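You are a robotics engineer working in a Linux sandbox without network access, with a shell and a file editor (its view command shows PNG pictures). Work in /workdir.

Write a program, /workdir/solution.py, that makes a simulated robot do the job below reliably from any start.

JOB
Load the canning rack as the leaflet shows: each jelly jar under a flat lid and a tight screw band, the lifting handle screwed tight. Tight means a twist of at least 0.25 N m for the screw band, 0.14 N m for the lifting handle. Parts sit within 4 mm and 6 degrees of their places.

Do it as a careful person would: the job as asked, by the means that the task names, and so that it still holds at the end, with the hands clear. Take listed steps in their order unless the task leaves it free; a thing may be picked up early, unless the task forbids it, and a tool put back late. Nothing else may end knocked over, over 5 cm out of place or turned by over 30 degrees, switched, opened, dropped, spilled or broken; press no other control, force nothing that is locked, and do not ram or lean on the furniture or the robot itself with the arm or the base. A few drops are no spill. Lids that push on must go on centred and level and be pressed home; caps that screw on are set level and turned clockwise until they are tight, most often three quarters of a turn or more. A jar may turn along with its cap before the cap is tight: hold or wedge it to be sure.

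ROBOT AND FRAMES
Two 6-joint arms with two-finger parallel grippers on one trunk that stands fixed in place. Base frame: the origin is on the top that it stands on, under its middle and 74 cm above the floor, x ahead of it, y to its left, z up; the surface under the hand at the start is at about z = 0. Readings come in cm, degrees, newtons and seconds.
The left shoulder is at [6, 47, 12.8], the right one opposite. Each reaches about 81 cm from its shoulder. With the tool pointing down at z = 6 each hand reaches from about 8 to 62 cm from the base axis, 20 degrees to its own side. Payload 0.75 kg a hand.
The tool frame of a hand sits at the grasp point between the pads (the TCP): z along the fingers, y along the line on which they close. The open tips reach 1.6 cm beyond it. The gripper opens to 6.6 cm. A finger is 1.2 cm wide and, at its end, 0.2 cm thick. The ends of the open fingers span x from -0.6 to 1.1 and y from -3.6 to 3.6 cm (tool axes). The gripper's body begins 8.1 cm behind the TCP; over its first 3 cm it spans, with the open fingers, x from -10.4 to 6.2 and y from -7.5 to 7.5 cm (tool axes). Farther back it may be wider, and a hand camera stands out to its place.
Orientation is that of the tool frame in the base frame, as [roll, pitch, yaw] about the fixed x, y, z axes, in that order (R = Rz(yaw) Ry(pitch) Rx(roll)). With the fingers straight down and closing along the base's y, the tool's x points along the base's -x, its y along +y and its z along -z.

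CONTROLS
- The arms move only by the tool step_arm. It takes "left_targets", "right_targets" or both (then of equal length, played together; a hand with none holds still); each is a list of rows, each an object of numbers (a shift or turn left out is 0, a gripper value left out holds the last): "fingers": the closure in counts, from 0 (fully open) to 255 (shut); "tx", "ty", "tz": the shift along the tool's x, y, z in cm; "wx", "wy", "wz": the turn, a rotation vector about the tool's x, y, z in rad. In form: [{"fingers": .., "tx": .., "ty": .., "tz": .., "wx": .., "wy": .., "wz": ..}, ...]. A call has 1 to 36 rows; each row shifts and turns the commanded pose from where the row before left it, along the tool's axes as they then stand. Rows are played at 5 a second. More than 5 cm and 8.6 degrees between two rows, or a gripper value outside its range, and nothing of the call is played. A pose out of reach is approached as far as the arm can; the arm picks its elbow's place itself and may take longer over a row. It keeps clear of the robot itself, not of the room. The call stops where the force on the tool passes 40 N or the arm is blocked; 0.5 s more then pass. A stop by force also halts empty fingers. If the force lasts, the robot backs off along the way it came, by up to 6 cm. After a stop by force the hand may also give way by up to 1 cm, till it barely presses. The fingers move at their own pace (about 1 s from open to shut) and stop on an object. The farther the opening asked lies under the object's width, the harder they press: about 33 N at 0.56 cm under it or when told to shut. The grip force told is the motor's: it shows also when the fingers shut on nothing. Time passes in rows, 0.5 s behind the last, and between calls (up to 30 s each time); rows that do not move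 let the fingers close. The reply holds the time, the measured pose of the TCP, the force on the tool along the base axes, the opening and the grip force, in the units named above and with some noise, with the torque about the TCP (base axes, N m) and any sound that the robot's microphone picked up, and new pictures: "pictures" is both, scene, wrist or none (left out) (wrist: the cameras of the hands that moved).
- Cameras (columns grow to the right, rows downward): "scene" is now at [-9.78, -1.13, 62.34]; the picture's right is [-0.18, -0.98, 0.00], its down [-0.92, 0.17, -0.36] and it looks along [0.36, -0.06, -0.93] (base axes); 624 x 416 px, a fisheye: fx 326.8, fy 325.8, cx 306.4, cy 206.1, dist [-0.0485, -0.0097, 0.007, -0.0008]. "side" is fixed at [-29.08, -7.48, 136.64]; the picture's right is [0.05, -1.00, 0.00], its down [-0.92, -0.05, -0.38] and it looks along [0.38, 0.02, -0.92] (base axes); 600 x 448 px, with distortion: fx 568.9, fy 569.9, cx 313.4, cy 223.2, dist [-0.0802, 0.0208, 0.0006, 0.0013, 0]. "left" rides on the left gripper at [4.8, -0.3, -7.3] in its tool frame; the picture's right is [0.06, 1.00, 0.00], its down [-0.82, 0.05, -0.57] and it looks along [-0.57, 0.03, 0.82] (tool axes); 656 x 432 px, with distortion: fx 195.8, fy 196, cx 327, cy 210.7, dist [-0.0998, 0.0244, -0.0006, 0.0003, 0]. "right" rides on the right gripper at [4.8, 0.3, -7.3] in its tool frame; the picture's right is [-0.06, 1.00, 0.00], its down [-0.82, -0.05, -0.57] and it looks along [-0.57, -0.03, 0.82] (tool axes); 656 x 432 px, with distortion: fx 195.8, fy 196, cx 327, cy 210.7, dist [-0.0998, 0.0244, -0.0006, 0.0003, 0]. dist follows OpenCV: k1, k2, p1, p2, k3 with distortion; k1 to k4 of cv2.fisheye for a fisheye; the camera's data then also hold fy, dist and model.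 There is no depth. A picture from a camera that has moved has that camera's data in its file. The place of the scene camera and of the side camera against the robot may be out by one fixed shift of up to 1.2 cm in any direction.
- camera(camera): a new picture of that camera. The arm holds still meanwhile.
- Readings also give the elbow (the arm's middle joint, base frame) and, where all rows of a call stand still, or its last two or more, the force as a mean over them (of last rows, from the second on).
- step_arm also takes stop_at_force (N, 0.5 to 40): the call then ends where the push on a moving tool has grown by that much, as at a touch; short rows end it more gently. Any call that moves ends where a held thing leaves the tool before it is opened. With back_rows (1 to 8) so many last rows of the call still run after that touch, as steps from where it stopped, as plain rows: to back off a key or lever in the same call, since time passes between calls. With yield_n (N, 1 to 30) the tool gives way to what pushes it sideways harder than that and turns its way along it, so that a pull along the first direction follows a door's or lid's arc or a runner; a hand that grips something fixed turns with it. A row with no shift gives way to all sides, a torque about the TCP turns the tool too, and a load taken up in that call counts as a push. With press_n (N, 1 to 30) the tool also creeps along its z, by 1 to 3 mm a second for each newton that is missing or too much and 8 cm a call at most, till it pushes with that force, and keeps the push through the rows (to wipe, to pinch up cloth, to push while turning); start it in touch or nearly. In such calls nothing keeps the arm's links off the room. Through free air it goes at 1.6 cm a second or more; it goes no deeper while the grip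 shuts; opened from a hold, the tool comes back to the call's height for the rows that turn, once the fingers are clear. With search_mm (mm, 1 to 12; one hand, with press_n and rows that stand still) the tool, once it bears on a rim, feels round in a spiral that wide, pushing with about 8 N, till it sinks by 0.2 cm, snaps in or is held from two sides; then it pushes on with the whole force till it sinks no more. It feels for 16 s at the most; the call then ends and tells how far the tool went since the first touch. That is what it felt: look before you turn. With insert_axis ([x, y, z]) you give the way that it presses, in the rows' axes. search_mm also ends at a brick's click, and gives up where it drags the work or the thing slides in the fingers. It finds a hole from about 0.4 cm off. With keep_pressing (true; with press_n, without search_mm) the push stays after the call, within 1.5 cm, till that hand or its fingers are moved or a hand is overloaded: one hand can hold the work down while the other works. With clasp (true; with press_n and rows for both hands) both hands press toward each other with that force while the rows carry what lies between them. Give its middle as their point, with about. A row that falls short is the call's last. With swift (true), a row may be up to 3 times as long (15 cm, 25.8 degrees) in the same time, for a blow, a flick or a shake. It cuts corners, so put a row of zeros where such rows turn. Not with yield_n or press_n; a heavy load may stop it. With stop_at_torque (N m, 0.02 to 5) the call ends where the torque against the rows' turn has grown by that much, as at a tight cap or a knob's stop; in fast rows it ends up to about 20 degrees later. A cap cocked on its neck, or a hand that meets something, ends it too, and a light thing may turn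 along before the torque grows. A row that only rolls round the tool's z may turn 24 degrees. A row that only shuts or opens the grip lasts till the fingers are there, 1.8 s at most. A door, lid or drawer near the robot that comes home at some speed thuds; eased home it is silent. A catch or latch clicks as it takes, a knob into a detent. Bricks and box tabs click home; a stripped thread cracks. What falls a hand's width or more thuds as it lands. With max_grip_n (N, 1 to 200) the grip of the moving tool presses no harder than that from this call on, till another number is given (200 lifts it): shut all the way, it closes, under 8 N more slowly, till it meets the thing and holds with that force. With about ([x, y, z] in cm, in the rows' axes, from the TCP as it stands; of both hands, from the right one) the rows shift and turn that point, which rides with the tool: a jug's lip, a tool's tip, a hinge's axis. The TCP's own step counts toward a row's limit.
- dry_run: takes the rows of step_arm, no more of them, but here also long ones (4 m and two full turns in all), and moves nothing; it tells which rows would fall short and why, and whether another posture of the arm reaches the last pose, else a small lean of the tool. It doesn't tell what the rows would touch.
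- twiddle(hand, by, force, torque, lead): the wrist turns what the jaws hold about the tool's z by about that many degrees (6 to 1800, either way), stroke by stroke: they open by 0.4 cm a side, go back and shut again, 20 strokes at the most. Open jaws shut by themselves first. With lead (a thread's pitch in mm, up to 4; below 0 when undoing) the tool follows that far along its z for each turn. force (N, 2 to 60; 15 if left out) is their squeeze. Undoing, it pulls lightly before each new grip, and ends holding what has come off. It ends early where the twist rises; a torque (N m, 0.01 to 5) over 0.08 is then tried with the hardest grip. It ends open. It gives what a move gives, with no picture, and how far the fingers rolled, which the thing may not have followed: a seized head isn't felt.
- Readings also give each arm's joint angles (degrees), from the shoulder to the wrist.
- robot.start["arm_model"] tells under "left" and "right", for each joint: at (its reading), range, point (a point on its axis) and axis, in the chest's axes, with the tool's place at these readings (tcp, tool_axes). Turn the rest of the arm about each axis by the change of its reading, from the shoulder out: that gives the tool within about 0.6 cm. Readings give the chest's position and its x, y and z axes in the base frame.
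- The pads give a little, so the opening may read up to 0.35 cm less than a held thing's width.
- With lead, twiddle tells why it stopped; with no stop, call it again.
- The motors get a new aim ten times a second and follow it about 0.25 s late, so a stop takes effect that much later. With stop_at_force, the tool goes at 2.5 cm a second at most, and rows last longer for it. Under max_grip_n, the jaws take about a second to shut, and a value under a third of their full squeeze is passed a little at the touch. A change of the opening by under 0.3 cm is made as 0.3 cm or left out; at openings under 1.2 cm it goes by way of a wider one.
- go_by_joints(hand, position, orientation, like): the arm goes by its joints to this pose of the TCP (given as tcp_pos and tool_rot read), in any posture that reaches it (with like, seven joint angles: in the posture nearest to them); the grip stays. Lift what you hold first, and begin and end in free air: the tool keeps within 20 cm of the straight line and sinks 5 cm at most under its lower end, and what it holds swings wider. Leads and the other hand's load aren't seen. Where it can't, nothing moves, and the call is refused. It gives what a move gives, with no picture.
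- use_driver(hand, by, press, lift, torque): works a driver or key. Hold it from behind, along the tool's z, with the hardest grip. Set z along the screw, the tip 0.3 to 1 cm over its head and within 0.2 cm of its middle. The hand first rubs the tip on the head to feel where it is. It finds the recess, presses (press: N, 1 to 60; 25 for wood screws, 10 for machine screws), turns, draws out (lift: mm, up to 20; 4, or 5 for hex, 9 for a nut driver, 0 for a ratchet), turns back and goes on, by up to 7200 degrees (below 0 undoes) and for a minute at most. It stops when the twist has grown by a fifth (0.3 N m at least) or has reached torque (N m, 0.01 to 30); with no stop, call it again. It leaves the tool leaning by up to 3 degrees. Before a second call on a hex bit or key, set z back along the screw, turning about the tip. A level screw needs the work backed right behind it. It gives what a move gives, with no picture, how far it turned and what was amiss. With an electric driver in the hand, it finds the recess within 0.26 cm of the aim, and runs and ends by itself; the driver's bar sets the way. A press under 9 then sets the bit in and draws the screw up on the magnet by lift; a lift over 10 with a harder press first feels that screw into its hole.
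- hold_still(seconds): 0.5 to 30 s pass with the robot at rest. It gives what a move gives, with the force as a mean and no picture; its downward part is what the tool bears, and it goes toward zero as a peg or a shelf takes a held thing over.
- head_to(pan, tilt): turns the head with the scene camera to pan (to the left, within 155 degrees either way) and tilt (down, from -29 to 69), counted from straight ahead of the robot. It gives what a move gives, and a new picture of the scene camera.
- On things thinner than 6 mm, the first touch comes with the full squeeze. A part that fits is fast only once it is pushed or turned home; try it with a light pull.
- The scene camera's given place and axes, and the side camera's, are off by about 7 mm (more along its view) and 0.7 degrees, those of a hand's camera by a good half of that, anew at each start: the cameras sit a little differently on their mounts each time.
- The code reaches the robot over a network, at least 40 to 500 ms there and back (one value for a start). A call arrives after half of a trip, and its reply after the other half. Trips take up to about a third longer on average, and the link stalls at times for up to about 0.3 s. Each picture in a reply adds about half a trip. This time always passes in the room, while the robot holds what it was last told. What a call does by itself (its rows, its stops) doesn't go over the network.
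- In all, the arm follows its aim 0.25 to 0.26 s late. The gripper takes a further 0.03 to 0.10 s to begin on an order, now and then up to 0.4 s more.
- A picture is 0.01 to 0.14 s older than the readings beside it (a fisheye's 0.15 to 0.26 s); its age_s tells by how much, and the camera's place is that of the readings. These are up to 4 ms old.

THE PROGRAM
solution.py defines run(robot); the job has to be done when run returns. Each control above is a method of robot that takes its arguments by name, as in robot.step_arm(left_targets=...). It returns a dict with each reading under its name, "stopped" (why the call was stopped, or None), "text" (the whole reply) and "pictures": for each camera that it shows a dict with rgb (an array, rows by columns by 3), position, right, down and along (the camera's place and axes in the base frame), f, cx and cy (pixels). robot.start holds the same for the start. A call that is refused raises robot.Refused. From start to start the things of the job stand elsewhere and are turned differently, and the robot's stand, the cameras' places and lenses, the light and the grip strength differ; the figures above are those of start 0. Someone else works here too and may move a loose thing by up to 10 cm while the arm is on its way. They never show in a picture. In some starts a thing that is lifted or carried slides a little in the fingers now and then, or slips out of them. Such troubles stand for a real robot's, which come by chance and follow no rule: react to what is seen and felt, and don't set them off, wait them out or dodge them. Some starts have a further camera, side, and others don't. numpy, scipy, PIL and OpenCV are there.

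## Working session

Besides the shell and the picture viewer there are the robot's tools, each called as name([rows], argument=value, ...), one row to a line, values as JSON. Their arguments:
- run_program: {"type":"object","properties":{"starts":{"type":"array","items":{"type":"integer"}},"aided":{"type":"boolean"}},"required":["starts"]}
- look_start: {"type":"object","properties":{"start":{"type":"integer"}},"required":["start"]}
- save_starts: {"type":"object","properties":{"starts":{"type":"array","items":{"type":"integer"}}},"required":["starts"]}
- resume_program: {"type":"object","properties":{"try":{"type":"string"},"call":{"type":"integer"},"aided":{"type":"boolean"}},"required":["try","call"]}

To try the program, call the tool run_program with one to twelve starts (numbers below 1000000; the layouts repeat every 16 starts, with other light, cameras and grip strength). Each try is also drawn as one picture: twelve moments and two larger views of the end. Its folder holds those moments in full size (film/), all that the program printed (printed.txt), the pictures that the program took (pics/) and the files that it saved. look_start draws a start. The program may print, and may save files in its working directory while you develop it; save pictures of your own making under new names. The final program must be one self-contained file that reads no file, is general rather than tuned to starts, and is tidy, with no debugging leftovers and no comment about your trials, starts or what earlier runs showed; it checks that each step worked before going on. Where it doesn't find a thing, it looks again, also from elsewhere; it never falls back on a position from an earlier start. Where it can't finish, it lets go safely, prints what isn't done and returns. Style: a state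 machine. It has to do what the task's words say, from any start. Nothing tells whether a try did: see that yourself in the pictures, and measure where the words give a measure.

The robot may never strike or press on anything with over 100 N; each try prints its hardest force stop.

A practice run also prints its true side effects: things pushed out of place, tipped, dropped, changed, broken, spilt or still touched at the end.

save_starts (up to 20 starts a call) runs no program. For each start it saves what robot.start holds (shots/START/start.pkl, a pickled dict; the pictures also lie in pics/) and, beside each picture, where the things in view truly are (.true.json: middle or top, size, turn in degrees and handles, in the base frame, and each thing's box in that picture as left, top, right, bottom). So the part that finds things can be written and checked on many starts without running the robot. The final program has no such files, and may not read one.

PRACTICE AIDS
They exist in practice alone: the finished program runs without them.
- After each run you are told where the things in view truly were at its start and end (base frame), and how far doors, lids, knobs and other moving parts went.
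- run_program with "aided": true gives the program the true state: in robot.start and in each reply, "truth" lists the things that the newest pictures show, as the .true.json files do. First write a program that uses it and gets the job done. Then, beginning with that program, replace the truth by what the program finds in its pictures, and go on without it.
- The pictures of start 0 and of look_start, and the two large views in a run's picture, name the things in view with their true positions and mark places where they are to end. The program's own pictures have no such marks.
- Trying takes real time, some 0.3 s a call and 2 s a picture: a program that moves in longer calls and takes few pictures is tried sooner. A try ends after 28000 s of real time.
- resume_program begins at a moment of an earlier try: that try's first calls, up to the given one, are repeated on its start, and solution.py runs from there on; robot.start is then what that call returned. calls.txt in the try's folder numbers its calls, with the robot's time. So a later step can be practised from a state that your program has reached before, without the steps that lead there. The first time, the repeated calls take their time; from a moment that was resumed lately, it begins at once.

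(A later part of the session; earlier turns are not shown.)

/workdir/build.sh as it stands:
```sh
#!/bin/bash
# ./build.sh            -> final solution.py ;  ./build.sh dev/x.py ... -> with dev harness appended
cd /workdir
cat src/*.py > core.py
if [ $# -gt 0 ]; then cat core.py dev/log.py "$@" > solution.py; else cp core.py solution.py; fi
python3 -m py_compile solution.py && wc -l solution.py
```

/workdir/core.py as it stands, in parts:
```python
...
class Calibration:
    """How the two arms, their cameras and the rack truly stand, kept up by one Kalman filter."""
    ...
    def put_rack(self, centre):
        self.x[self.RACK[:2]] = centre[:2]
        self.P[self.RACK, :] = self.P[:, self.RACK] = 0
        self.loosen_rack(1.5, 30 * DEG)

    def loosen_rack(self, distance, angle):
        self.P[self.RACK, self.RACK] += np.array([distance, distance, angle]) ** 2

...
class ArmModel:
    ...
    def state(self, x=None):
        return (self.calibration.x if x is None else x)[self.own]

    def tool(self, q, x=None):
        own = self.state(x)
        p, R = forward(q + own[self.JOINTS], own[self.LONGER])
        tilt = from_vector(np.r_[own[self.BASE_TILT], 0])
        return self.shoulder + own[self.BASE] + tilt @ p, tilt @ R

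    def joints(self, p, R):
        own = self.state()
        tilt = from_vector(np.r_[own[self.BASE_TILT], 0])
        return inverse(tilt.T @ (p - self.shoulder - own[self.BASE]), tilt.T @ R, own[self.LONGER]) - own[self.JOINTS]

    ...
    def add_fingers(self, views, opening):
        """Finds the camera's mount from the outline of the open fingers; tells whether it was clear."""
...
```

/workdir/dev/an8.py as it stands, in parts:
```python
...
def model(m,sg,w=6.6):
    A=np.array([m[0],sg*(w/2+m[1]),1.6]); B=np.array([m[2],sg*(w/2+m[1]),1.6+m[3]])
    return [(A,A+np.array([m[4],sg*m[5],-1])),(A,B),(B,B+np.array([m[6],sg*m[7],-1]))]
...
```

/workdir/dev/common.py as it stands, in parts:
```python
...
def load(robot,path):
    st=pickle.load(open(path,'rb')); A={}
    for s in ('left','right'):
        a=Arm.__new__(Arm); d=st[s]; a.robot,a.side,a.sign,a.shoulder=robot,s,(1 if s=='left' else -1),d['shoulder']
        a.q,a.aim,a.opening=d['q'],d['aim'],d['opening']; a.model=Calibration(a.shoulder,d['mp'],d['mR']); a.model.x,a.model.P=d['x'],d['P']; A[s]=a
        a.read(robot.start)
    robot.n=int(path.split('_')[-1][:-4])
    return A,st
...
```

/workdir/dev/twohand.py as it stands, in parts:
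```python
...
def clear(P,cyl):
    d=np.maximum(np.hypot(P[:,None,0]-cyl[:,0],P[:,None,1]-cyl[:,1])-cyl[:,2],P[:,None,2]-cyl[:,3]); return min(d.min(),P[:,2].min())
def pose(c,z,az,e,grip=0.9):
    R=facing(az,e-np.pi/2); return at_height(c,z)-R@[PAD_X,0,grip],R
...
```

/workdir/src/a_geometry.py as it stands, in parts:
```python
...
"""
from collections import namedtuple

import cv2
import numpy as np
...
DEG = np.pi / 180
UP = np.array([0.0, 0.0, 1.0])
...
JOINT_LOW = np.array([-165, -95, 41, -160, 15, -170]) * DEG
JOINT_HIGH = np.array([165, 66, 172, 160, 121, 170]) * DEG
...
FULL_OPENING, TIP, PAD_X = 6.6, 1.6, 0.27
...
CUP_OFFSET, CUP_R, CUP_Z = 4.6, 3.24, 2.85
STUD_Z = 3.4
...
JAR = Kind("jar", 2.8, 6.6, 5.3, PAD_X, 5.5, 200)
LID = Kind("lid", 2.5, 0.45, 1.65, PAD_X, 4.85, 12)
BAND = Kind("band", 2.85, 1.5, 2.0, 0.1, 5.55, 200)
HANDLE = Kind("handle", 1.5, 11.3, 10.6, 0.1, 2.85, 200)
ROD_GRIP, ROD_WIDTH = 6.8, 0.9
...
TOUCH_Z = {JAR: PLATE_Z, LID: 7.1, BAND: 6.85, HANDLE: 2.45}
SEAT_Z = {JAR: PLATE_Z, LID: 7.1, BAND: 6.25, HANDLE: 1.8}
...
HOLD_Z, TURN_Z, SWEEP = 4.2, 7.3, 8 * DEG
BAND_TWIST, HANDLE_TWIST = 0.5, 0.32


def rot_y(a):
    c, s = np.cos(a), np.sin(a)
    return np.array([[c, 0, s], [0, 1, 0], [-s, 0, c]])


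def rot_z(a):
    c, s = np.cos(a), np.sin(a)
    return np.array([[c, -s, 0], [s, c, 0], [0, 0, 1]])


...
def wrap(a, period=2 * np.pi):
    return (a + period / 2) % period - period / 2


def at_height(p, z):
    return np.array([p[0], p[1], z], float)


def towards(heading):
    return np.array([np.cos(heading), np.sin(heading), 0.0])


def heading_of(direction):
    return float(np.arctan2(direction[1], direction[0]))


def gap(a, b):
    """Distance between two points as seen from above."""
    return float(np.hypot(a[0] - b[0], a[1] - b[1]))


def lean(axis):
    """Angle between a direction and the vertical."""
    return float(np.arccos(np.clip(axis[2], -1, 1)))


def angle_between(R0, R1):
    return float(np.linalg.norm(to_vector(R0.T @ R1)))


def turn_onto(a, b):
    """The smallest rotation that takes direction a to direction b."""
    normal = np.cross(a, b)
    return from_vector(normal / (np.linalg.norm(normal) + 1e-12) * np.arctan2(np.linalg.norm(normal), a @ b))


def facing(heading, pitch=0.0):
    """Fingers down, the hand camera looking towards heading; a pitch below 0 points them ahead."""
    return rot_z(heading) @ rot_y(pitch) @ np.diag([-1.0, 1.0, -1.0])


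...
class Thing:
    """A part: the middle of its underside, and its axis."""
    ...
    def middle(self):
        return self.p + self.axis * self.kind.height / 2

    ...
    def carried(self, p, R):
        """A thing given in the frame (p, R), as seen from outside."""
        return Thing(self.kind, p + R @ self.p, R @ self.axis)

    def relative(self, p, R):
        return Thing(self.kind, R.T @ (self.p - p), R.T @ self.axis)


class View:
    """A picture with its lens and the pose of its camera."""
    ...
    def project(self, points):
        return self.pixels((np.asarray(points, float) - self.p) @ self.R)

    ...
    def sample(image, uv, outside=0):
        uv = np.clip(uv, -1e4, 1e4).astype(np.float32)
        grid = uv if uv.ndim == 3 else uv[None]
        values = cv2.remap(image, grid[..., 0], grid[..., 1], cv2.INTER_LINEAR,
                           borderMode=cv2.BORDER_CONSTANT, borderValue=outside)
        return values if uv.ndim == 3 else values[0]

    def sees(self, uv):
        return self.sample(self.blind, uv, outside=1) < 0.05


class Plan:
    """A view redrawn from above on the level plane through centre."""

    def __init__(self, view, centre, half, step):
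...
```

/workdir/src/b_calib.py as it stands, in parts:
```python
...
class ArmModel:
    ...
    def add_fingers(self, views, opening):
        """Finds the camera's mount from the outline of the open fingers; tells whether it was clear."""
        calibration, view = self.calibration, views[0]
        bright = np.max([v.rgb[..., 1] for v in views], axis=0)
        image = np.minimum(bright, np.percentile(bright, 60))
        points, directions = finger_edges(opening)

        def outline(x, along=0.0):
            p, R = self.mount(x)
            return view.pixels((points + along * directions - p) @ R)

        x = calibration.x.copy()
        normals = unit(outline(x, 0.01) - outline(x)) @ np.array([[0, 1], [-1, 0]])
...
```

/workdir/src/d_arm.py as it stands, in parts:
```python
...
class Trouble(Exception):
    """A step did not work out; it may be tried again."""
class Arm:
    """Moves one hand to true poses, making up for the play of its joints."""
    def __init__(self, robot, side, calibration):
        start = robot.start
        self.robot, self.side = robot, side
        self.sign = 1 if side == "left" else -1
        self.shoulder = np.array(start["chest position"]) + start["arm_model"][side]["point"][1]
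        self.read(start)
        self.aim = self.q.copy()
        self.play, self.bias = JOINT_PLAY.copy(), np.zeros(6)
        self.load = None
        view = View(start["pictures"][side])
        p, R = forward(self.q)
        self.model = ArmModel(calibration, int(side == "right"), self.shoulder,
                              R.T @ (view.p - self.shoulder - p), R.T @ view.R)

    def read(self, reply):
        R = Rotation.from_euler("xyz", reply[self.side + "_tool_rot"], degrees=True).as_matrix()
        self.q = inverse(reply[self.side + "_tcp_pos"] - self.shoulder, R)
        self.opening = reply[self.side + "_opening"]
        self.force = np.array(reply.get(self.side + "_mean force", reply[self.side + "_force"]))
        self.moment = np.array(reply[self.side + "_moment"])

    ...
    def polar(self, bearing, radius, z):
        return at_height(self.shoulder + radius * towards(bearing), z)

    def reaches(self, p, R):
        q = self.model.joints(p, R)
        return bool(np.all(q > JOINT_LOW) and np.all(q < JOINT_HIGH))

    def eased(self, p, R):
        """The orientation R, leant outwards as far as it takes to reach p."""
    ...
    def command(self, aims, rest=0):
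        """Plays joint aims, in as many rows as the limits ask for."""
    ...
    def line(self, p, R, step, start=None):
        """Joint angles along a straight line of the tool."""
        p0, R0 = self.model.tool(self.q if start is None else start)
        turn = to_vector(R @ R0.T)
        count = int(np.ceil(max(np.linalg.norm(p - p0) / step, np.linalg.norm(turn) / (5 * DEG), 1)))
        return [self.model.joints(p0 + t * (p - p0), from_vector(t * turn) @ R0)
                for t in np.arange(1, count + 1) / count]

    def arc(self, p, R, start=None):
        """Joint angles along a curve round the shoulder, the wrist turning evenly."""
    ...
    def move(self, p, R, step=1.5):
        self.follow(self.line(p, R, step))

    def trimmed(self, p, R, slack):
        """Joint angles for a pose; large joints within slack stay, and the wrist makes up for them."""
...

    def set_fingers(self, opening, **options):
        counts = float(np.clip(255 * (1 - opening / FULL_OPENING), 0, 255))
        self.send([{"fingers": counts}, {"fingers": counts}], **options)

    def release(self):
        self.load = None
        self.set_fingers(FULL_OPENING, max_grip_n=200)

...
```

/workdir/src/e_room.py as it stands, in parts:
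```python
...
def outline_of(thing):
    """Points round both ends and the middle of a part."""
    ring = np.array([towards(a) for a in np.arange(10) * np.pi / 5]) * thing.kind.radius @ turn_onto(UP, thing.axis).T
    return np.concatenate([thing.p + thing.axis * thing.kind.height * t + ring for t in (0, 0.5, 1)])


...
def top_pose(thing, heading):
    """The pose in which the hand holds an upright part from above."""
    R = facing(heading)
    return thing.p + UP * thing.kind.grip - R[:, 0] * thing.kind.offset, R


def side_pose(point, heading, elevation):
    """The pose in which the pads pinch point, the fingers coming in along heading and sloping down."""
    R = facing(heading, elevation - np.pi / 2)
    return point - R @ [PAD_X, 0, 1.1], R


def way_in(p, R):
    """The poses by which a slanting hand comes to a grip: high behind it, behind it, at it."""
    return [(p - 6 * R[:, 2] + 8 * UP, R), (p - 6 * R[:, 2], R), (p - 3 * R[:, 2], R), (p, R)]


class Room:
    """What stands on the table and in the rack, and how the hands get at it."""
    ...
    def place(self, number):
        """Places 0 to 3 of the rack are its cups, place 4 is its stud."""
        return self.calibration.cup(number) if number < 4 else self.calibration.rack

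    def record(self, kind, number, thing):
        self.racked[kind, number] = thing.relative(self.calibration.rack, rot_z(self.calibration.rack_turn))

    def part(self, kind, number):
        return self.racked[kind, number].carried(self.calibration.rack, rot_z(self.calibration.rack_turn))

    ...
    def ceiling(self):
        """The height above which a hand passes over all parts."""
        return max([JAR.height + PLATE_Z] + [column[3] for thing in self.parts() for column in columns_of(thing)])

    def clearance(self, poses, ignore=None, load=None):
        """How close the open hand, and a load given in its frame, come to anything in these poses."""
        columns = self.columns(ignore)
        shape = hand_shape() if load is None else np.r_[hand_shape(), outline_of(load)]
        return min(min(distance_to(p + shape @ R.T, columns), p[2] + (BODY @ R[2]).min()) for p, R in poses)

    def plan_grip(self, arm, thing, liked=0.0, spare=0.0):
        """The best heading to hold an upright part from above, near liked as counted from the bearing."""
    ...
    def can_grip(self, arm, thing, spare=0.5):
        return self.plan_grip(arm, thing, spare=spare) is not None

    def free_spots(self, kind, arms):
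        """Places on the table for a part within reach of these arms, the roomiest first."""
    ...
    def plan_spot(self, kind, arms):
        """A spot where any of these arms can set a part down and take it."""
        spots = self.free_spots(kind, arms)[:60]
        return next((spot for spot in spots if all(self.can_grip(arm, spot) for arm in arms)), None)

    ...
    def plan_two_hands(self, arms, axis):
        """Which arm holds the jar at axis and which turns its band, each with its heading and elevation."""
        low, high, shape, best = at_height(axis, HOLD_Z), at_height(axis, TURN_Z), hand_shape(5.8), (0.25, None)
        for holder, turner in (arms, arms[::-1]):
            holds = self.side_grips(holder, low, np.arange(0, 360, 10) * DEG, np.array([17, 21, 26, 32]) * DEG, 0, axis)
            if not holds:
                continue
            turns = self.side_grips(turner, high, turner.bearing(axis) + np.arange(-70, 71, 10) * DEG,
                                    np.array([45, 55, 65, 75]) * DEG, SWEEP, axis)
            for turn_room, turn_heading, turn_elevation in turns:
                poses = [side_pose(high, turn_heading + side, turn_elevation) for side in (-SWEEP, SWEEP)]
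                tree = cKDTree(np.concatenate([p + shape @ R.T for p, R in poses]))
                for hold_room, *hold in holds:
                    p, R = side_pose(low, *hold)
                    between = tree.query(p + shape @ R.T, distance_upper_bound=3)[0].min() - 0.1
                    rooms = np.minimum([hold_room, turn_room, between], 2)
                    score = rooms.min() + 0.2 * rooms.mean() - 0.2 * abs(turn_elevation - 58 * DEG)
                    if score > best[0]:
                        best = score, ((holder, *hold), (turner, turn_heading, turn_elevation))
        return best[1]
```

```bash
cd /workdir; python3 - <<'E'
s=open('src/e_room.py').read()
s=s.replace('np.array([17, 21, 26, 32])','np.array([19, 23, 27, 32])')
s+='''
    def plan_rod_grip(self, arms, handle):
        """Which arm takes the lying handle by its rod, and the pose in which it does."""
        point, options = handle.p + handle.axis * ROD_GRIP, []
        for arm in arms:
            for slope in np.array([20, 27, 34]) * DEG:
                for skew in np.array([0, -7, 7, -14, 14]) * DEG:
                    p, R = side_pose(point, heading_of(handle.axis) + skew, np.pi / 2 + slope)
                    p = p + 0.3 * R[:, 2]
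                    poses = [(p, R), (p + 3 * UP, R), (p + 8 * UP, R)]
                    if arm.reaches(*poses[0]) and arm.reaches(*poses[1]):
                        room = self.clearance(poses, handle.middle)
                        score = min(room, 2) - slope - 4 * abs(skew) - 0.01 * gap(point, arm.shoulder)
                        options += [(score, arm, p, R)] if room > 0.2 else []
        return max(options, key=lambda option: option[0])[1:] if options else None

    def plan_standing(self, arm, load, taker):
        """Where and in which pose arm stands up the handle that it holds by the rod."""
        others = [taker] if taker is not arm else []
        level = turn_onto(load.axis, facing(0, -70 * DEG).T @ UP)
        for spot in self.free_spots(HANDLE, [arm] + others)[:80]:
            if not self.can_grip(taker, spot):
                continue
            options = []
            for turn in np.arange(-90, 91, 15) * DEG:
                R = facing(arm.bearing(spot.p) + turn, -70 * DEG) @ level
                p = spot.p - R @ load.p
                poses = way_in(p, R) + [(p + 9 * UP, R)]
                if all(arm.reaches(*pose) for pose in poses):
                    options.append((min(self.clearance(poses), 2) - 0.3 * abs(turn), p, R))
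            if options and max(option[0] for option in options) > 0.6:
                return (spot, *max(options, key=lambda option: option[0])[1:])
        return None
'''
open('src/e_room.py','w').write(s)
E
cat > src/f_job.py <<'E'


# ---------------------------------------------------------------- the job

class Job:
    """The state machine: each state is a method that returns the next state."""

    def __init__(self, robot):
        self.robot = robot
        self.calibration = Calibration()
        self.arms = [Arm(robot, side, self.calibration) for side in ("left", "right")]
        self.room = Room(self.calibration, [arm.shoulder for arm in self.arms])
        self.calibrated, self.screwed, self.tight = set(), set(), set()
        self.arm = self.thing = self.number = self.spot = None
        self.state, self.troubles = self.survey, 0

    def run(self):
        while self.state:
            try:
                self.state = self.state()
            except Trouble as trouble:
                print(f"{self.state.__name__}: {trouble}")
                self.troubles += 1
                self.state = self.recover if self.troubles <= MAX_TROUBLES else self.give_up

    # ------------------------------------------------------------ getting about

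    def other(self, arm):
        return self.arms[arm is self.arms[0]]

    def cruising_height(self, arm):
        depth = TIP if arm.load is None else max(TIP, -(outline_of(arm.load) @ arm.R[2]).min())
        return self.room.ceiling() + 1.5 + depth

    def room_along(self, arm, path):
        return self.room.clearance([arm.model.tool(q) for q in path], load=arm.load)

    def travel(self, arm, p, R):
        """Takes a hand up, over everything and down to a pose."""
        height = self.cruising_height(arm)
        if arm.p[2] < height - 0.5:
            above = at_height(arm.p, height)
            arm.move(above, arm.eased(above, arm.R))
        over = at_height(p, max(p[2], height))
        R_over = arm.eased(over, R)
        path = arm.arc(over, R_over)
        if self.room_along(arm, path) < 1:
            detour = []
            for end, turned in ((arm.p, arm.R), (over, R), (None, R_over)):
                point = over if end is None else arm.polar(arm.bearing(end), 30, max(end[2], 16))
                detour += arm.arc(point, turned, detour[-1] if detour else None)
            path = max(path, detour, key=lambda way: self.room_along(arm, way))
        if self.room_along(arm, path) < -0.5:
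            raise Trouble(f"the {arm.side} hand finds no clear way")
        arm.follow(path + (arm.line(p, arm.eased(p, R), 1.5, path[-1]) if p[2] < height else []))

    def park_pose(self, arm):
        return arm.polar(0, 28, 22), facing(0)

    def park(self, arm):
        p, R = self.park_pose(arm)
        if np.linalg.norm(arm.p - p) > 2 or angle_between(arm.R, R) > 10 * DEG:
            if lean(-arm.R[:, 2]) > 30 * DEG:
                self.swing(arm, p, R)
            else:
                self.travel(arm, p, R)

    def swing(self, arm, p, R):
        """Changes between upright and slanting poses, by way of a higher one if need be."""
        ways = [arm.swing(p, R)]
        for point in (arm.polar(arm.bearing(p), 35, 26), arm.polar(arm.bearing(arm.p), 35, 26)):
            for turned in (arm.R, R):
                first = arm.swing(point, rot_z(arm.bearing(point) - arm.bearing(p if turned is R else arm.p)) @ turned)
                ways.append(first + arm.swing(p, R, first[-1]))
        path = max(ways, key=lambda way: min(self.room_along(arm, way), 1.5))
        if self.room_along(arm, path) < -0.5:
            raise Trouble(f"the {arm.side} hand finds no clear way")
        arm.follow(path)

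    def take_over(self, arm):
        self.park(self.other(arm))
        self.arm = arm

    def withdraw(self, arm, distance):
        """Opens the hand and draws it back along its fingers."""
        arm.relax()
        arm.release()
        arm.move(arm.p - distance * arm.R[:, 2], arm.R, step=0.8)

    # ------------------------------------------------------------ looking

    def refresh(self, view, centre):
        """Brings the loose parts round centre up to date from a view."""
        found = find_things(view, self.room, centre, 16)
        stale = [thing for thing in self.room.things if gap(thing.middle, centre) < 14 and view.shows(thing)]
        kept = [thing for thing in self.room.things if thing not in stale]
        self.room.things = found + [thing for thing in kept if all(gap(thing.middle, new.middle) > 3 for new in found)]

    def spot_again(self, arm, thing):
        """Looks for a loose part where it was last seen, and measures it."""
        view = arm.look()
        self.refresh(view, thing.middle)
        alike = [other for other in self.room.things if other.kind is thing.kind and gap(other.middle, thing.middle) < 14]
        if not alike:
            raise Trouble(f"the {thing.kind.name} is no longer there")
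        nearest = min(alike, key=lambda other: gap(other.middle, thing.middle))
        if gap(nearest.middle, thing.middle) < 4:
            measured = measure(view, nearest)
            if measured is None:
                raise Trouble(f"the {thing.kind.name} is not clear to see")
            nearest.p, nearest.axis = measured.p, measured.axis
        return nearest

    def view_place(self, arm, number):
        """Looks at a place of the rack from beside it, so that nothing held hides it."""
        target = self.room.place(number)
        for turn in np.array([160, -160, 120, -120, 80, -80]) * DEG:
            heading = arm.bearing(target) + turn
            p, R = at_height(target + 4.5 * towards(heading), self.cruising_height(arm) + 1.5), facing(heading)
            if self.room.clearance([(p, arm.eased(p, R))], load=arm.load) > 1:
                self.travel(arm, p, R)
                view = arm.look()
                self.calibration.loosen_rack(0.15, 0.5 * DEG)
                yield view, arm.check_rack(view)

    def see_part(self, arm, kind, number, guess=None):
        """Measures a part in the rack and notes where it is; None if it isn't there."""
        for view, _ in islice(self.view_place(arm, number), 3):
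            thing = measure(view, guess or self.room.part(kind, number), free_height=True)
            if thing is not None:
                self.room.record(kind, number, thing)
                return thing
        return None

    def see_load(self, arm, view):
        if abs(arm.opening - arm.load.kind.width) > 0.5:
            raise Trouble(f"the {arm.load.kind.name} has left the fingers")
        arm.load = measure_held(view, arm) or arm.load

    # ------------------------------------------------------------ gripping and setting down

    def grip(self, arm, thing, p, R, width):
        arm.settle(p - R[:, 2] * ((p - arm.p) @ R[:, 2]), R)
        if not arm.creep(p, R):
            raise Trouble(f"the fingers met something at the {thing.kind.name}")
        arm.set_fingers(0, max_grip_n=thing.kind.squeeze)
        if abs(arm.opening - width) > 0.35:
            raise Trouble(f"the fingers did not get the {thing.kind.name}")
        arm.load = thing.relative(arm.p, arm.R)
        arm.load.p[1] = arm.load.axis[1] = 0

    def grip_from_above(self, arm, thing, heading):
        p, R = top_pose(thing, heading)
        self.travel(arm, at_height(p, thing.p[2] + thing.kind.height + TIP + 1), R)
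        self.grip(arm, thing, p, R, thing.kind.width)

    def held_pose(self, arm, point, heading):
        """The pose in which the load stands upright with its underside at point."""
        R = facing(heading)
        R = turn_onto(R @ arm.load.axis, UP) @ R
        return point - R @ arm.load.p, R

    def set_down(self, arm, point, heading, entry):
        """Lowers the load onto point, lined up from the height entry on; tells how far above it stopped."""
        self.travel(arm, *self.held_pose(arm, at_height(point, entry + 1.5), heading))
        self.see_load(arm, arm.look())
        p, R = self.held_pose(arm, at_height(point, entry + 0.5), heading)
        arm.move(p, R, step=0.5)
        arm.settle(p, R)
        arm.creep(*self.held_pose(arm, point, heading), step=0.4)
        return arm.load.carried(arm.p, arm.R).p[2] - point[2]

    def twist(self, arm, angle):
        """Turns the held part clockwise by angle, bearing down on it lightly."""
        p, R = arm.p, arm.R
        goal = arm.trimmed(at_height(self.axis, p[2] - 0.2), turn_onto(R[:, 2], -UP) @ R, (0.3, 0, 0.3))
        goal[5] = arm.q[5]
        arm.follow([goal, goal + [0, 0, 0, 0, 0, angle]], rest=1, free=False)

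    # ------------------------------------------------------------ states

    def survey(self):
        """Finds the rack, the loose parts and what else stands about, with the arms out of the way."""
        for arm in sorted(self.arms, key=lambda arm: -arm.sign * arm.p[1]):
            self.park(arm)
        scene = View(self.robot.head_to(pan=0, tilt=62)["pictures"]["scene"])
        rack = find_rack(scene)
        if rack is None:
            raise Trouble("the rack is not to be seen")
        if gap(rack, self.calibration.rack) > 2.5:
            self.calibration.put_rack(rack)
            self.calibrated.clear()
        self.room.scenery = find_scenery(scene, self.room)
        self.room.things = find_things(scene, self.room, np.array([25, 0]), np.array([35, 70]))
        return self.choose if len(self.calibrated) == 2 else self.calibrate

    def calibrate(self):
        """Lets each hand look at the rack's holes and at its own fingers."""
        for arm in sorted(set(self.arms) - self.calibrated, key=lambda arm: gap(arm.shoulder, self.calibration.rack)):
            self.take_over(arm)
            views, sightings = [], 0
            for short, aside, z, turn, pitch in CALIBRATION_POSES:
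                rack = self.calibration.rack
                bearing = arm.bearing(rack)
                p = arm.polar(bearing, min(gap(rack, arm.shoulder) - short, 52 - short), z)
                self.travel(arm, p + aside * towards(bearing + np.pi / 2), facing(bearing + turn * DEG, pitch * DEG))
                views.append(arm.look())
                sightings += arm.check_rack(views[-1])
                if sightings >= 4 and arm.model.add_fingers(views, arm.opening):
                    self.calibrated.add(arm)
                    break
            else:
                raise Trouble(f"the {arm.side} hand does not see the rack well")
        return self.choose

    def choose(self):
        """Picks the next step in the leaflet's order."""
        room = self.room
        for kind in (JAR, LID, BAND, HANDLE):
            numbers = [4] if kind is HANDLE else range(4)
            self.number = next((n for n in numbers if (kind, n) in room.racked and (kind, n) not in self.screwed), None)
            if kind in (BAND, HANDLE) and self.number is not None:
                return self.screw_band if kind is BAND else self.screw_handle
            empty = [n for n in numbers if (kind, n) not in room.racked]
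            if empty:
                return self.assign(kind, empty)
            if kind is BAND and len(self.tight) < 4:
                self.number = min(set(numbers) - self.tight)
                return self.tighten_band
        return self.finish

    def arms_for(self, kind, number):
        target = Thing(kind, at_height(self.room.place(number), TOUCH_Z[kind]))
        return [arm for arm in self.arms if self.room.can_grip(arm, target)]

    def assign(self, kind, empty):
        """Pairs a loose part with an empty place, so that few parts have to change hands."""
        things = [thing for thing in self.room.things if thing.kind is kind]
        if not things:
            raise Trouble(f"no {kind.name} is to be seen")
        if kind is HANDLE and not things[0].upright:
            return self.stand_handle
        takers = [[arm for arm in self.arms if self.room.can_grip(arm, thing, spare=0)] for thing in things]
        setters = [self.arms_for(kind, number) for number in empty]
        cost = np.array([[gap(thing.p, self.calibration.rack) + (0 if set(take) & set(put) else 100 if take else 1000)
                          for put in setters] for thing, take in zip(things, takers)])
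        pairs = zip(*linear_sum_assignment(cost))
        row, column = min(pairs, key=lambda pair: cost[pair] - 150 * (len(takers[pair[0]]) == 2))
        self.thing, self.number = things[row], empty[column]
        if not takers[row] or not setters[column]:
            raise Trouble(f"a {kind.name} or its place is out of reach")
        both = [arm for arm in takers[row] if arm in setters[column]]
        self.take_over(min(both or takers[row], key=lambda arm: gap(arm.shoulder, self.room.place(self.number))))
        return self.fetch

    def fetch(self):
        """Picks up the chosen part, after seeing it twice in the same place."""
        arm, thing, heading = self.arm, self.thing, None
        for height in (4.0, 1.0, 1.0, 1.0, 1.0):
            liked = 0.0 if heading is None else wrap(heading - arm.bearing(thing.p))
            heading = self.room.plan_grip(arm, thing, liked)
            if heading is None or not thing.upright:
                return self.choose
            p, R = top_pose(thing, heading)
            z = thing.p[2] + thing.kind.height + TIP + 1
            self.travel(arm, at_height(p, z if height == 1 else max(z + 2, self.cruising_height(arm))), R)
            before, thing = thing.p.copy(), self.spot_again(arm, thing)
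            if gap(thing.p, before) > 4:
                self.thing = thing
                return self.fetch
            if height == 1 and gap(thing.p, before) < 0.4:
                break
        self.room.things.remove(thing)
        self.grip(arm, thing, *top_pose(thing, heading), thing.kind.width)
        arm.move(arm.p + 2 * UP, arm.R, step=0.7)
        return self.put_in_rack if arm in self.arms_for(thing.kind, self.number) else self.relay

    def put_on_table(self, arm, spot):
        kind = arm.load.kind
        heading = self.room.plan_grip(arm, spot)
        if self.set_down(arm, spot.p, heading, 0.3) > 0.5:
            raise Trouble(f"the {kind.name} does not come down on the table")
        self.withdraw(arm, kind.height - kind.grip + TIP + 1)
        self.room.things.append(spot)

    def relay(self):
        """Sets the part down where the other hand can take it."""
        spot = self.room.plan_spot(self.arm.load.kind, self.arms)
        if spot is None:
            raise Trouble("there is no room to pass a part on")
        self.put_on_table(self.arm, spot)
        return self.choose

    def put_in_rack(self):
        """Sets the held part on its place in the rack."""
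        arm, kind, number = self.arm, self.arm.load.kind, self.number
        below = {LID: JAR, BAND: LID}.get(kind)
        for view, rack_seen in self.view_place(arm, number):
            self.see_load(arm, view)
            seen = below and measure(view, self.room.part(below, number))
            if seen:
                self.room.record(below, number, seen)
            if seen or (rack_seen and not below):
                break
        else:
            raise Trouble(f"the place for the {kind.name} is not to be seen")
        point = at_height(seen.p if below else self.room.place(number), TOUCH_Z[kind])
        liked = -160 * DEG if kind in (JAR, LID) and wrap(heading_of(-arm.R[:, 0]) - arm.bearing(point)) < 0 else 160 * DEG
        heading = self.room.plan_grip(arm, Thing(kind, point), liked, spare=-0.5)
        entry = {JAR: CUP_Z, HANDLE: STUD_Z}.get(kind, TOUCH_Z[LID] + 0.3)
        if heading is None or self.set_down(arm, point, heading, entry) > 0.5:
            raise Trouble(f"the {kind.name} does not come down on its place")
        self.room.record(kind, number, Thing(kind, point))
        if kind in (BAND, HANDLE):
            return self.screw_band if kind is BAND else self.screw_handle
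        self.withdraw(arm, kind.height - kind.grip + TIP + 1)
        seen = self.see_part(arm, kind, number)
        if seen is None or gap(seen.p, point) > 0.5 or abs(seen.p[2] - point[2]) > 0.4:
            del self.room.racked[kind, number]
            raise Trouble(f"the {kind.name} does not sit in its place")
        return self.choose

    def regrip(self, kind):
        """Takes hold of a part in the rack from above, with the wrist wound back."""
        arm = min(self.arms, key=lambda arm: gap(arm.shoulder, self.room.place(self.number)))
        self.take_over(arm)
        thing = self.see_part(arm, kind, self.number)
        heading = thing and self.room.plan_grip(arm, thing, 160 * DEG, spare=-0.5)
        if heading is None:
            raise Trouble(f"the {kind.name} in the rack cannot be gripped")
        self.grip_from_above(arm, thing, heading)

    def screw_band(self):
        """Runs a band down its thread with one hand, a stroke at a time."""
        if self.arm.load is None:
            self.regrip(BAND)
        arm, self.axis = self.arm, self.arm.p
        before = self.room.part(BAND, self.number).p[2]
        while arm.q[5] < JOINT_HIGH[5] - 10 * DEG:
            self.twist(arm, min(45 * DEG, JOINT_HIGH[5] - arm.q[5]))
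        self.withdraw(arm, 2.5)
        seen = self.see_part(arm, BAND, self.number)
        if seen is None:
            del self.room.racked[BAND, self.number]
            raise Trouble("the band is not on its jar")
        if seen.p[2] < SEAT_Z[BAND] + 0.1 or seen.p[2] > before - 0.1:
            self.screwed.add((BAND, self.number))
        return self.choose

    def tighten_band(self):
        """One hand holds the jar while the other twists its band tight."""
        near = min(self.arms, key=lambda arm: gap(arm.shoulder, self.room.place(self.number)))
        self.take_over(near)
        band = self.see_part(near, BAND, self.number)
        if band is None:
            raise Trouble("the band is not to be seen on its jar")
        plan = self.room.plan_two_hands(self.arms, band.p)
        if plan is None:
            raise Trouble("there is no room to hold the jar")
        (holder, *hold), (turner, heading, elevation) = plan
        self.park(near)
        jar = self.room.part(JAR, self.number)
        self.reach_in(holder, jar, *side_pose(at_height(band.p, HOLD_Z), *hold))
        point = at_height(band.p, TURN_Z)
        self.reach_in(turner, band, *side_pose(point, heading + SWEEP, elevation))
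        for stroke in range(MAX_STROKES):
            if self.twist_against(holder, turner, point, heading, elevation):
                self.tight.add(self.number)
                break
            turner.relax()
            turner.release()
            p, R = side_pose(point, heading + SWEEP, elevation)
            turner.follow([turner.model.joints(*side_pose(point, heading, elevation)), turner.model.joints(p, R)])
            self.grip(turner, band, p, R, BAND.width)
        for arm in (turner, holder):
            self.withdraw(arm, 6)
            arm.move(arm.p + 8 * UP, arm.R)
            self.park(arm)
        if self.number not in self.tight:
            raise Trouble("the band does not get tight")
        return self.choose

    def reach_in(self, arm, thing, p, R):
        high, behind, near, _ = way_in(p, R)
        self.swing(arm, *high)
        arm.move(*behind)
        arm.move(*near, step=1.0)
        self.grip(arm, thing, p, R, thing.kind.width)

    def twist_against(self, holder, turner, point, heading, elevation):
        """One short sweep of the turning hand; tells whether both hands then feel a tight band."""
        for turn in np.linspace(SWEEP, -SWEEP, 11)[1:]:
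            reply = turner.follow([turner.model.joints(*side_pose(point, heading + turn, elevation))], rest=2, free=False)
            holder.read(reply)
            if min(-holder.moment[2], turner.moment[2]) > BAND_TWIST:
                return True
        return False

    def stand_handle(self):
        """Takes the lying handle by its rod and stands it on the table, so that it can be held by its knob."""
        handle = next(thing for thing in self.room.things if thing.kind is HANDLE)
        for height in (9.0, 4.0, 4.0, 4.0, 4.0):
            plan = self.room.plan_rod_grip(self.arms, handle)
            if plan is None:
                raise Trouble("the handle cannot be gripped")
            arm, p, R = plan
            self.take_over(arm)
            self.travel(arm, p + height * UP, R)
            before, handle = handle.middle, self.spot_again(arm, handle)
            if handle.upright or gap(handle.middle, before) > 4:
                return self.choose
            if height < 5 and gap(handle.middle, before) < 0.4:
                break
        arm, p, R = self.room.plan_rod_grip([arm], handle)
        self.room.things.remove(handle)
        self.grip(arm, handle, p, R, ROD_WIDTH)
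        arm.move(arm.p + 2 * UP, arm.R, step=0.7)
        setters = self.arms_for(HANDLE, 4)
        plan = self.room.plan_standing(arm, arm.load, arm if arm in setters else self.other(arm))
        if plan is None:
            raise Trouble("there is no room to stand the handle up")
        spot, p, R = plan
        arm.move(at_height(arm.p, 17), arm.eased(at_height(arm.p, 17), arm.R))
        self.swing(arm, p + 9 * UP, R)
        arm.move(p + 1.2 * UP, R)
        arm.settle(p + 1.2 * UP, R)
        arm.creep(p - 1.2 * UP, R, step=0.3)
        self.withdraw(arm, 6)
        self.room.things.append(spot)
        arm.move(arm.p + 8 * UP, arm.R)
        self.park(arm)
        return self.choose

    def screw_handle(self):
        """Screws the handle onto the stud, a stroke at a time, till the twist rises."""
        if self.arm.load is None:
            self.regrip(HANDLE)
        arm, self.axis = self.arm, self.arm.p
        for stroke in range(9):
            while arm.q[5] < JOINT_HIGH[5] - 10 * DEG:
                self.twist(arm, min(20 * DEG, JOINT_HIGH[5] - arm.q[5]))
                if arm.moment[2] > HANDLE_TWIST:
                    self.withdraw(arm, 3.5)
                    self.screwed.add((HANDLE, 4))
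                    return self.choose
            arm.relax()
            arm.release()
            arm.follow([np.r_[arm.q[:5], JOINT_LOW[5] + 5 * DEG]])
            arm.set_fingers(0)
            arm.load = self.room.part(HANDLE, 4).relative(arm.p, arm.R)
        raise Trouble("the handle does not get tight")

    def recover(self):
        """Frees both hands, then starts again from a fresh look at the table."""
        for arm in self.arms:
            if arm.load is not None and abs(arm.opening - arm.load.kind.width) < 0.5 and arm.p[2] > 0:
                pass
            if arm.opening < FULL_OPENING - 0.3 or arm.p[2] < 12:
                self.withdraw(arm, 4)
        return self.survey

    def finish(self):
        for arm in self.arms:
            self.park(arm)
        print("The rack is loaded.")

    def give_up(self):
        print("Not done.")


def run(robot):
    Job(robot).run()
E
python3 - <<'E'
s=open('/workdir/src/a_geometry.py').read()
s=s.replace('''BAND_TWIST, HANDLE_TWIST = 0.5, 0.32
''','''BAND_TWIST, HANDLE_TWIST = 0.5, 0.32
MAX_STROKES, MAX_TROUBLES = 25, 6

# Looks at the rack for calibration: how far short of it and aside, how high, turn and pitch in degrees
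CALIBRATION_POSES = ((5, 0, 16, 0, 15), (2, -3, 13, 50, 15), (2, 3, 13, -50, 15), (12, 0, 12, 0, -15),
                     (0, 0, 17, 150, 0), (0, 0, 17, -150, 0), (8, 0, 20, 0, 20))
''')
s=s.replace('from collections import namedtuple\n','from collections import namedtuple\nfrom itertools import islice\n')
s=s.replace('''        return self.sample(self.blind, uv, outside=1) < 0.05
''','''        return self.sample(self.blind, uv, outside=1) < 0.05

    def shows(self, thing):
        around = thing.middle + thing.kind.radius * np.array([[1, 0, 0], [-1, 0, 0], [0, 1, 0], [0, -1, 0]])
        return bool(np.all(self.sees(self.project(around))))
''')
open('/workdir/src/a_geometry.py','w').write(s)
s=open('/workdir/src/d_arm.py').read()
s=s.replace('''    def set_fingers(self''','''    def relax(self):
        """Stops pushing on whatever the hand touches."""
        self.command([self.q + self.bias])

    def set_fingers(self''')
open('/workdir/src/d_arm.py','w').write(s)
E
cat > dev/log.py <<'E'


# ================================================================ DEV HARNESS
import pickle, time, traceback, io, copy
np.set_printoptions(precision=2, suppress=True, linewidth=200)
class Logged:
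    def __init__(s, robot, n=0):
        s._r = robot; s.start = robot.start; s.Refused = robot.Refused; s._f = open('log.pkl', 'wb'); s.n = n
        s.truth = robot.start.get('truth'); s.time = 0; s.note('start', {}, robot.start)
    def note(s, name, k, o):
        if o:
            o = {a: b for a, b in o.items() if a != 'text'}
            o['pictures'] = {c: {a: b for a, b in p.items() if a != 'rgb'} for c, p in (o.get('pictures') or {}).items()}
        pickle.dump((name, k, o, s.n), s._f); s._f.flush()
    def __getattr__(s, n):
        if n.startswith('__'): raise AttributeError(n)
        def f(**k):
            o = getattr(s._r, n)(**k); s.n += 1; s.note(n, k, o); s.time = o.get('time', s.time); s.last = o
            if o.get('pictures'): s.truth = o.get('truth')
            odd = {x: o[x] for x in o if x not in ('text', 'pictures', 'truth', 'stopped') and not x.startswith(('left_', 'right_', 'chest', 'head', 'time'))}
            if odd or o.get('stopped'): print('      !', s.n, o.get('stopped'), odd)
            return o
        return f
def readlog(d):
    out = []
    with open(d + '/log.pkl', 'rb') as f:
        while True:
            try: out.append(pickle.load(f))
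            except (EOFError, pickle.UnpicklingError): return out
E
cat > dev/harness.py <<'E'
RESUME = None
VERBOSE = True
STOP_AT = None
G = {}
def say(*a):
    if VERBOSE: print('   ', G['robot'].n, *a)
def plain(t): return None if t is None else (t.kind.name, t.p.copy(), t.axis.copy())
KIND = {k.name: k for k in (JAR, LID, BAND, HANDLE)}
def unplain(t): return None if t is None else Thing(KIND[t[0]], t[1], t[2])
def freeze(v, job):
    if isinstance(v, Thing): return ('@thing', plain(v), next((i for i, t in enumerate(job.room.things) if t is v), None))
    if isinstance(v, Kind): return ('@kind', v.name)
    if isinstance(v, Arm): return ('@arm', job.arms.index(v))
    if callable(v) and hasattr(v, '__self__'): return ('@state', v.__name__)
    if isinstance(v, (list, set, tuple)): return ('@' + type(v).__name__, [freeze(x, job) for x in v])
    if isinstance(v, dict): return ('@dict', [(freeze(a, job), freeze(b, job)) for a, b in v.items()])
    return v
def thaw(v, job, things=None):
    if not (isinstance(v, tuple) and v and isinstance(v[0], str) and v[0][0] == '@'): return v
    t = v[0][1:]
    if t == 'thing': return things[v[2]] if things and v[2] is not None else unplain(v[1])
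    if t == 'kind': return KIND[v[1]]
    if t == 'arm': return job.arms[v[1]]
    if t == 'state': return getattr(job, v[1])
    if t == 'dict': return {thaw(a, job, things): thaw(b, job, things) for a, b in v[1]}
    return dict(list=list, set=set, tuple=tuple)[t](thaw(x, job, things) for x in v[1])
def snapshot(job):
    f = lambda o, skip: {k: freeze(v, job) for k, v in vars(o).items() if k not in skip and not isinstance(v, View)}
    return dict(job=f(job, ('robot', 'calibration', 'arms', 'room')), room=f(job.room, ('calibration',)), cal=(job.calibration.x.copy(), job.calibration.P.copy()),
                arms=[f(a, ('robot', 'model')) for a in job.arms], mounts=[(a.model.mount_p, a.model.mount_R) for a in job.arms], start=G['start'])
def restore(robot, path):
    st = pickle.load(open(path, 'rb')); now = robot.start; robot.start = G['start'] = st['start']; job = Job(robot)
    job.calibration.x, job.calibration.P = st['cal']
    for k, v in st['room'].items(): setattr(job.room, k, thaw(v, job))
    for k, v in st['job'].items(): setattr(job, k, thaw(v, job, job.room.things))
    for a, d, m in zip(job.arms, st['arms'], st['mounts']):
        for k, v in d.items(): setattr(a, k, thaw(v, job))
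        a.model.mount_p, a.model.mount_R = m; a.read(now)
    robot.n = int(path.split('_')[-1][:-4]); return job
_look = Arm.look
def look(arm):
    v = _look(arm); v.n = arm.robot.n; v.truth = arm.robot.truth
    import sys as _s; tag = _s._getframe(1).f_code.co_name
    arm.robot.note('view', dict(tag=tag, state=G['job'].state.__name__, side=arm.side, p=v.p, R=v.R, tool=(arm.p, arm.R), opening=arm.opening, q=arm.q, x=arm.model.calibration.x.copy(),
                                mount=arm.model.mount(), load=plain(arm.load), number=G['job'].number), None)
    return v
Arm.look = look
_check = Arm.check_rack
def check_rack(arm, view):
    ok = _check(arm, view); c = arm.model.calibration
    arm.robot.note('placed', dict(p=view.p, R=view.R, tool=(arm.p, arm.R), ok=ok, x=c.x.copy()), None)
    say('rack', ok, c.rack[:2], '%.1f' % (c.rack_turn / DEG)); return ok
Arm.check_rack = check_rack
_settle = Arm.settle
def settle(arm, p, R, *a, **k):
    n, e0 = arm.robot.n, arm.p - p; _settle(arm, p, R, *a, **k)
    say('settle', arm.side, p, 'from', e0, 'to', arm.p - p, 'tilt %.1f' % (angle_between(R, arm.R) / DEG), 'calls', arm.robot.n - n)
Arm.settle = settle
_creep = Arm.creep
def creep(arm, p, R, *a, **k):
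    ok = _creep(arm, p, R, *a, **k); say('creep', ok, p, 'miss', arm.p - p, 'F', arm.force); return ok
Arm.creep = creep
_fingers = Arm.set_fingers
def set_fingers(arm, opening, **k):
    p = arm.p; _fingers(arm, opening, **k)
    if opening < 1: say('grip', arm.side, arm.opening, arm.robot.last[arm.side + '_gripper_force'], 'moved', arm.p - p, 'M', arm.moment)
Arm.set_fingers = set_fingers
def run(robot):
    robot = G['robot'] = Logged(robot)
    G['start'] = {k: ({c: dict(p, rgb=p['rgb'][:4, :4]) for c, p in v.items()} if k == 'pictures' else v) for k, v in robot.start.items()}
    job = G['job'] = restore(robot, RESUME) if RESUME else Job(robot)
    if RESUME and 'prepare' in globals(): prepare(job)
    while job.state:
        name = job.state.__name__
        if name not in ('choose',):
            print(robot.n, 't=%.0f' % robot.time, name, job.arm and job.arm.side, job.thing and job.thing.kind.name, job.number, flush=True)
        pickle.dump(snapshot(job), open('state_%d.pkl' % robot.n, 'wb'))
        if STOP_AT and STOP_AT(job): print('STOP_AT'); return
        try:
            job.step()
        except Exception:
            print(traceback.format_exc()); return
    print('END calls', robot.n, 'time', robot.time, 'troubles', job.troubles)
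E
cat > dev/cheat.py <<'E'
NAMES = {'homemade jelly jar': JAR, 'flat lid': LID, 'screw band': BAND, 'lifting handle': HANDLE}
def thing_from(t):
    k = NAMES[t['name']]; c = np.array(t['centre'])
    if t['tilt'] > 45 and t['tilt'] < 135: ax = towards(t['yaw'] * DEG); return Thing(k, c - ax * k.height / 2, ax)
    return Thing(k, at_height(c, (t['foot_top_z'][0] + c[2] - k.height / 2) / 2))
def true(name): return [t for t in G['robot'].truth if t['name'] == name]
def find_rack(view):
    t = true('canning rack')[0]; c = G['job'].calibration
    if not G['job'].calibrated:
        c.x[c.RACK] = [*t['centre'][:2], wrap(t['yaw'] * DEG, np.pi / 2)]; c.P[c.RACK, c.RACK] = np.array([.03, .03, .3 * DEG]) ** 2
    return np.array(t['centre'])
def find_scenery(view, room):
    out = []
    for t in G['robot'].truth:
        a = t['yaw'] * DEG; u = towards(a); n = towards(a + np.pi / 2); c = np.array(t['centre'])
        if t['name'] == 'leaflet':
            if n[0] < 0: n = -n
            out += [(*(c + u * s + n * (-9.65 + d + 1.5))[:2], 1.7, h) for s in np.arange(-20, 21, 2) for d, h in ((0, 6), (2, 12), (4, 18), (6, 27))]
        if t['name'] == 'lid board': out += [(*(c + u * s)[:2], 3.1, 0.7) for s in np.arange(-13, 14, 2)]
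    return out
def find_things(view, room, centre, half):
    out = [thing_from(t) for t in G['robot'].truth if t['name'] in NAMES]
    return [t for t in out if gap(t.middle, room.calibration.rack) > 10.5 and np.all(np.abs(t.middle[:2] - centre[:2]) < half)]
def measure(view, thing, free_height=False):
    T = [t for t in G['robot'].truth if NAMES.get(t['name']) is thing.kind and gap(t['centre'], thing.middle) < 2]
    if not T: return None
    t = min(T, key=lambda t: gap(t['centre'], thing.middle)); say('truth', t['name'], t['centre'], 'yaw', t['yaw'], 'tilt', t['tilt'], 'expected', thing.middle); return thing_from(t)
def measure_held(view, arm):
    w = arm.load.carried(arm.p, arm.R)
    T = [t for t in G['robot'].truth if NAMES.get(t['name']) is w.kind and np.linalg.norm(t['centre'] - w.middle) < 3]
    if not T: return None
    d = arm.R.T @ (T[0]['centre'] - w.middle); say('held off', d, 'tilt', T[0]['tilt'], 'vs %.1f' % (lean(w.axis) / DEG))
    return Thing(w.kind, arm.load.p + d * [1, 0, 1] * (np.abs(d) > 0.2), arm.load.axis)
E
python3 - <<'E'
s=open('/workdir/src/f_job.py').read()
a=s.index('    def run(self):'); b=s.index('    # ------------------------------------------------------------ getting about')
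s=s[:a]+'''    def step(self):
        try:
            self.state = self.state()
        except Trouble as trouble:
            print(f"{self.state.__name__}: {trouble}")
            self.troubles += 1
            self.state = self.recover if self.troubles <= MAX_TROUBLES else self.give_up

'''+s[b:]
s=s.replace('''    Job(robot).run()
''','''    job = Job(robot)
    while job.state:
        job.step()
''')
open('/workdir/src/f_job.py','w').write(s)
E
cat > dev/cfg.py <<'E'
_twist = Job.twist
def twist(job, arm, angle):
    _twist(job, arm, angle); say('twist q6 %.0f' % (arm.q[5] / DEG), arm.p, 'F', arm.force, 'M', arm.moment)
Job.twist = twist
_follow = Arm.follow
def follow(arm, path, rest=0, free=True):
    r = _follow(arm, path, rest, free)
    if rest == 2: say('two hands', arm.moment, r[G['job'].other(arm).side + '_moment'], 'F', arm.force)
    return r
Arm.follow = follow
MAX_TROUBLES = 2
E
./build.sh dev/harness.py dev/cheat.py dev/cfg.py
```

```text
1514 solution.py
```

run_program(starts=[0], aided=true)

```text
start 0: the program ran to its end; ended at 137 s after 52 calls; force stops 0; side effects: none; picture: runs/015_start0/film.png
truly, at the start (base frame, cm): canning rack middle [28.8, 0.0, 1.7], turned -90.0 degrees; homemade jelly jar middle [23.5, 41.8, 3.3], turned 177.0 degrees; flat lid middle [31.1, -15.4, 1.7], turned -91.0 degrees; homemade jelly jar middle [18.1, 31.9, 3.3], turned 58.0 degrees; flat lid middle [30.9, -23.4, 1.7], turned -91.0 degrees; homemade jelly jar middle [23.1, 17.6, 3.3], turned -145.0 degrees; flat lid middle [30.7, -31.4, 1.7], turned -91.0 degrees; homemade jelly jar middle [35.4, 18.2, 3.3], turned 0.0 degrees; flat lid middle [30.5, -39.4, 1.7], turned -91.0 degrees; screw band middle [40.0, -19.7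, 0.7], turned 70.0 degrees; screw band middle [0.4, -23.9, 0.7], turned -41.0 degrees; screw band middle [16.0, -16.5, 0.7], turned -64.0 degrees; screw band middle [20.3, -47.8, 0.7], turned 54.0 degrees; lifting handle middle [12.0, 5.2, 1.5], turned -96.0 degrees; lid board middle [30.8, -27.4, 0.7], turned -91.0 degrees; leaflet middle [59.4, 3.3, 13.3], turned -84.0 degrees
truly, at the end (base frame, cm): canning rack middle [28.8, 0.0, 1.7], turned -90.0 degrees; homemade jelly jar middle [23.5, 41.8, 3.3], turned 177.0 degrees; flat lid middle [31.1, -15.4, 1.7], turned -91.0 degrees; homemade jelly jar middle [18.1, 31.9, 3.3], turned 58.0 degrees; flat lid middle [30.9, -23.4, 1.7], turned -91.0 degrees; homemade jelly jar middle [23.1, 17.6, 3.3], turned -145.0 degrees; flat lid middle [30.7, -31.4, 1.7], turned -91.0 degrees; homemade jelly jar middle [35.4, 18.2, 3.3], turned 0.0 degrees; flat lid middle [30.5, -39.4, 1.7], turned -91.0 degrees; screw band middle [40.0, -19.7, 0.7], turned 70.0 degrees; screw band middle [0.4, -23.9, 0.7], turned -41.0 degrees; screw band middle [16.0, -16.5, 0.7], turned -64.0 degrees; screw band middle [20.3, -47.8, 0.7], turned 54.0 degrees; lifting handle middle [12.0, 5.2, 1.5], turned -96.0 degrees; lid board middle [30.8, -27.4, 0.7], turned -91.0 degrees; leaflet middle [59.4, 3.3, 13.3], turned -84.0 degrees
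s z of": [320.0, -20.0]}
      ! 30 None {"right joints allow a turn about the tool's z of": [320.0, -20.0]}
    30 rack True [28.8  0. ] -0.0
      ! 31 None {"right joints allow a turn about the tool's z of": [60.0, -280.0]}
      ! 32 None {"right joints allow a turn about the tool's z of": [20.0, -320.0]}
      ! 33 None {"right joints allow a turn about the tool's z of": [20.0, -320.0]}
    33 rack True [28.8  0. ] -0.0
      ! 34 None {"right joints allow a turn about the tool's z of": [170.0, -170.0]}
      ! 35 None {"right joints allow a turn about the tool's z of": [170.0, -170.0]}
    35 rack True [28.8 -0. ] -0.0
calibrate: the right hand does not see the rack well
35 t=92 recover right None None
35 t=92 survey right None None
      ! 36 None {"right joints allow a turn about the tool's z of": [170.0, -170.0]}
37 t=97 calibrate right None None
      ! 38 None {"right joints allow a turn about the tool's z of": [170.0, -170.0]}
      ! 39 None {"right joints allow a turn about the tool's z of": [170.0, -170.0]}
    39 rack True [28.8 -0. ] 0.0
      ! 40 None {"right joints allow a turn about the tool's z of": [220.0, -120.0]}
      ! 41 None {"right joints allow a turn about the tool's z of": [220.0, -120.0]}
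    41 rack True [28.8 -0. ] 0.0
      ! 42 None {"right joints allow a turn about the tool's z of": [120.0, -220.0]}
      ! 43 None {"right joints allow a turn about the tool's z of": [120.0, -220.0]}
    43 rack True [28.8 -0. ] 0.0
      ! 44 None {"right joints allow a turn about the tool's z of": [170.0, -170.0]}
      ! 45 None {"right joints allow a turn about the tool's z of": [170.0, -170.0]}
    45 rack True [28.8 -0. ] 0.0
      ! 46 None {"right joints allow a turn about the tool's z of": [330.0, -20.0]}
      ! 47 None {"right joints allow a turn about the tool's z of": [330.0, -20.0]}
    47 rack True [28.8 -0. ] 0.0
      ! 48 None {"right joints allow a turn about the tool's z of": [60.0, -280.0]}
      ! 49 None {"right joints allow a turn about the tool's z of": [20.0, -320.0]}
      ! 50 None {"right joints allow a turn about the tool's z of": [20.0, -320.0]}
    50 rack True [28.8  0. ] 0.0
      ! 51 None {"right joints allow a turn about the tool's z of": [170.0, -170.0]}
      ! 52 None {"right joints allow a turn about the tool's z of": [170.0, -170.0]}
    52 rack True [28.8 -0. ] 0.0
calibrate: the right hand does not see the rack well
52 t=137 give_up right None None
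Not done.
END calls 52 time 137.3 troubles 3
```

```bash
cd /workdir; python3 - <<'E'
s=open('src/b_calib.py').read()
s=s.replace('''        calibration, view = self.calibration, views[0]
''','''        calibration, view = self.calibration, views[0]
        view.blind[:] = 0
''')
open('src/b_calib.py','w').write(s)
s=open('dev/log.py').read()
s=s.replace("('left_', 'right_', 'chest', 'head', 'time'))}","('left_', 'right_', 'chest', 'head', 'time')) and 'joints allow' not in x}")
open('dev/log.py','w').write(s)
E
./build.sh dev/harness.py dev/cheat.py dev/cfg.py
```

```text
1515 solution.py
```

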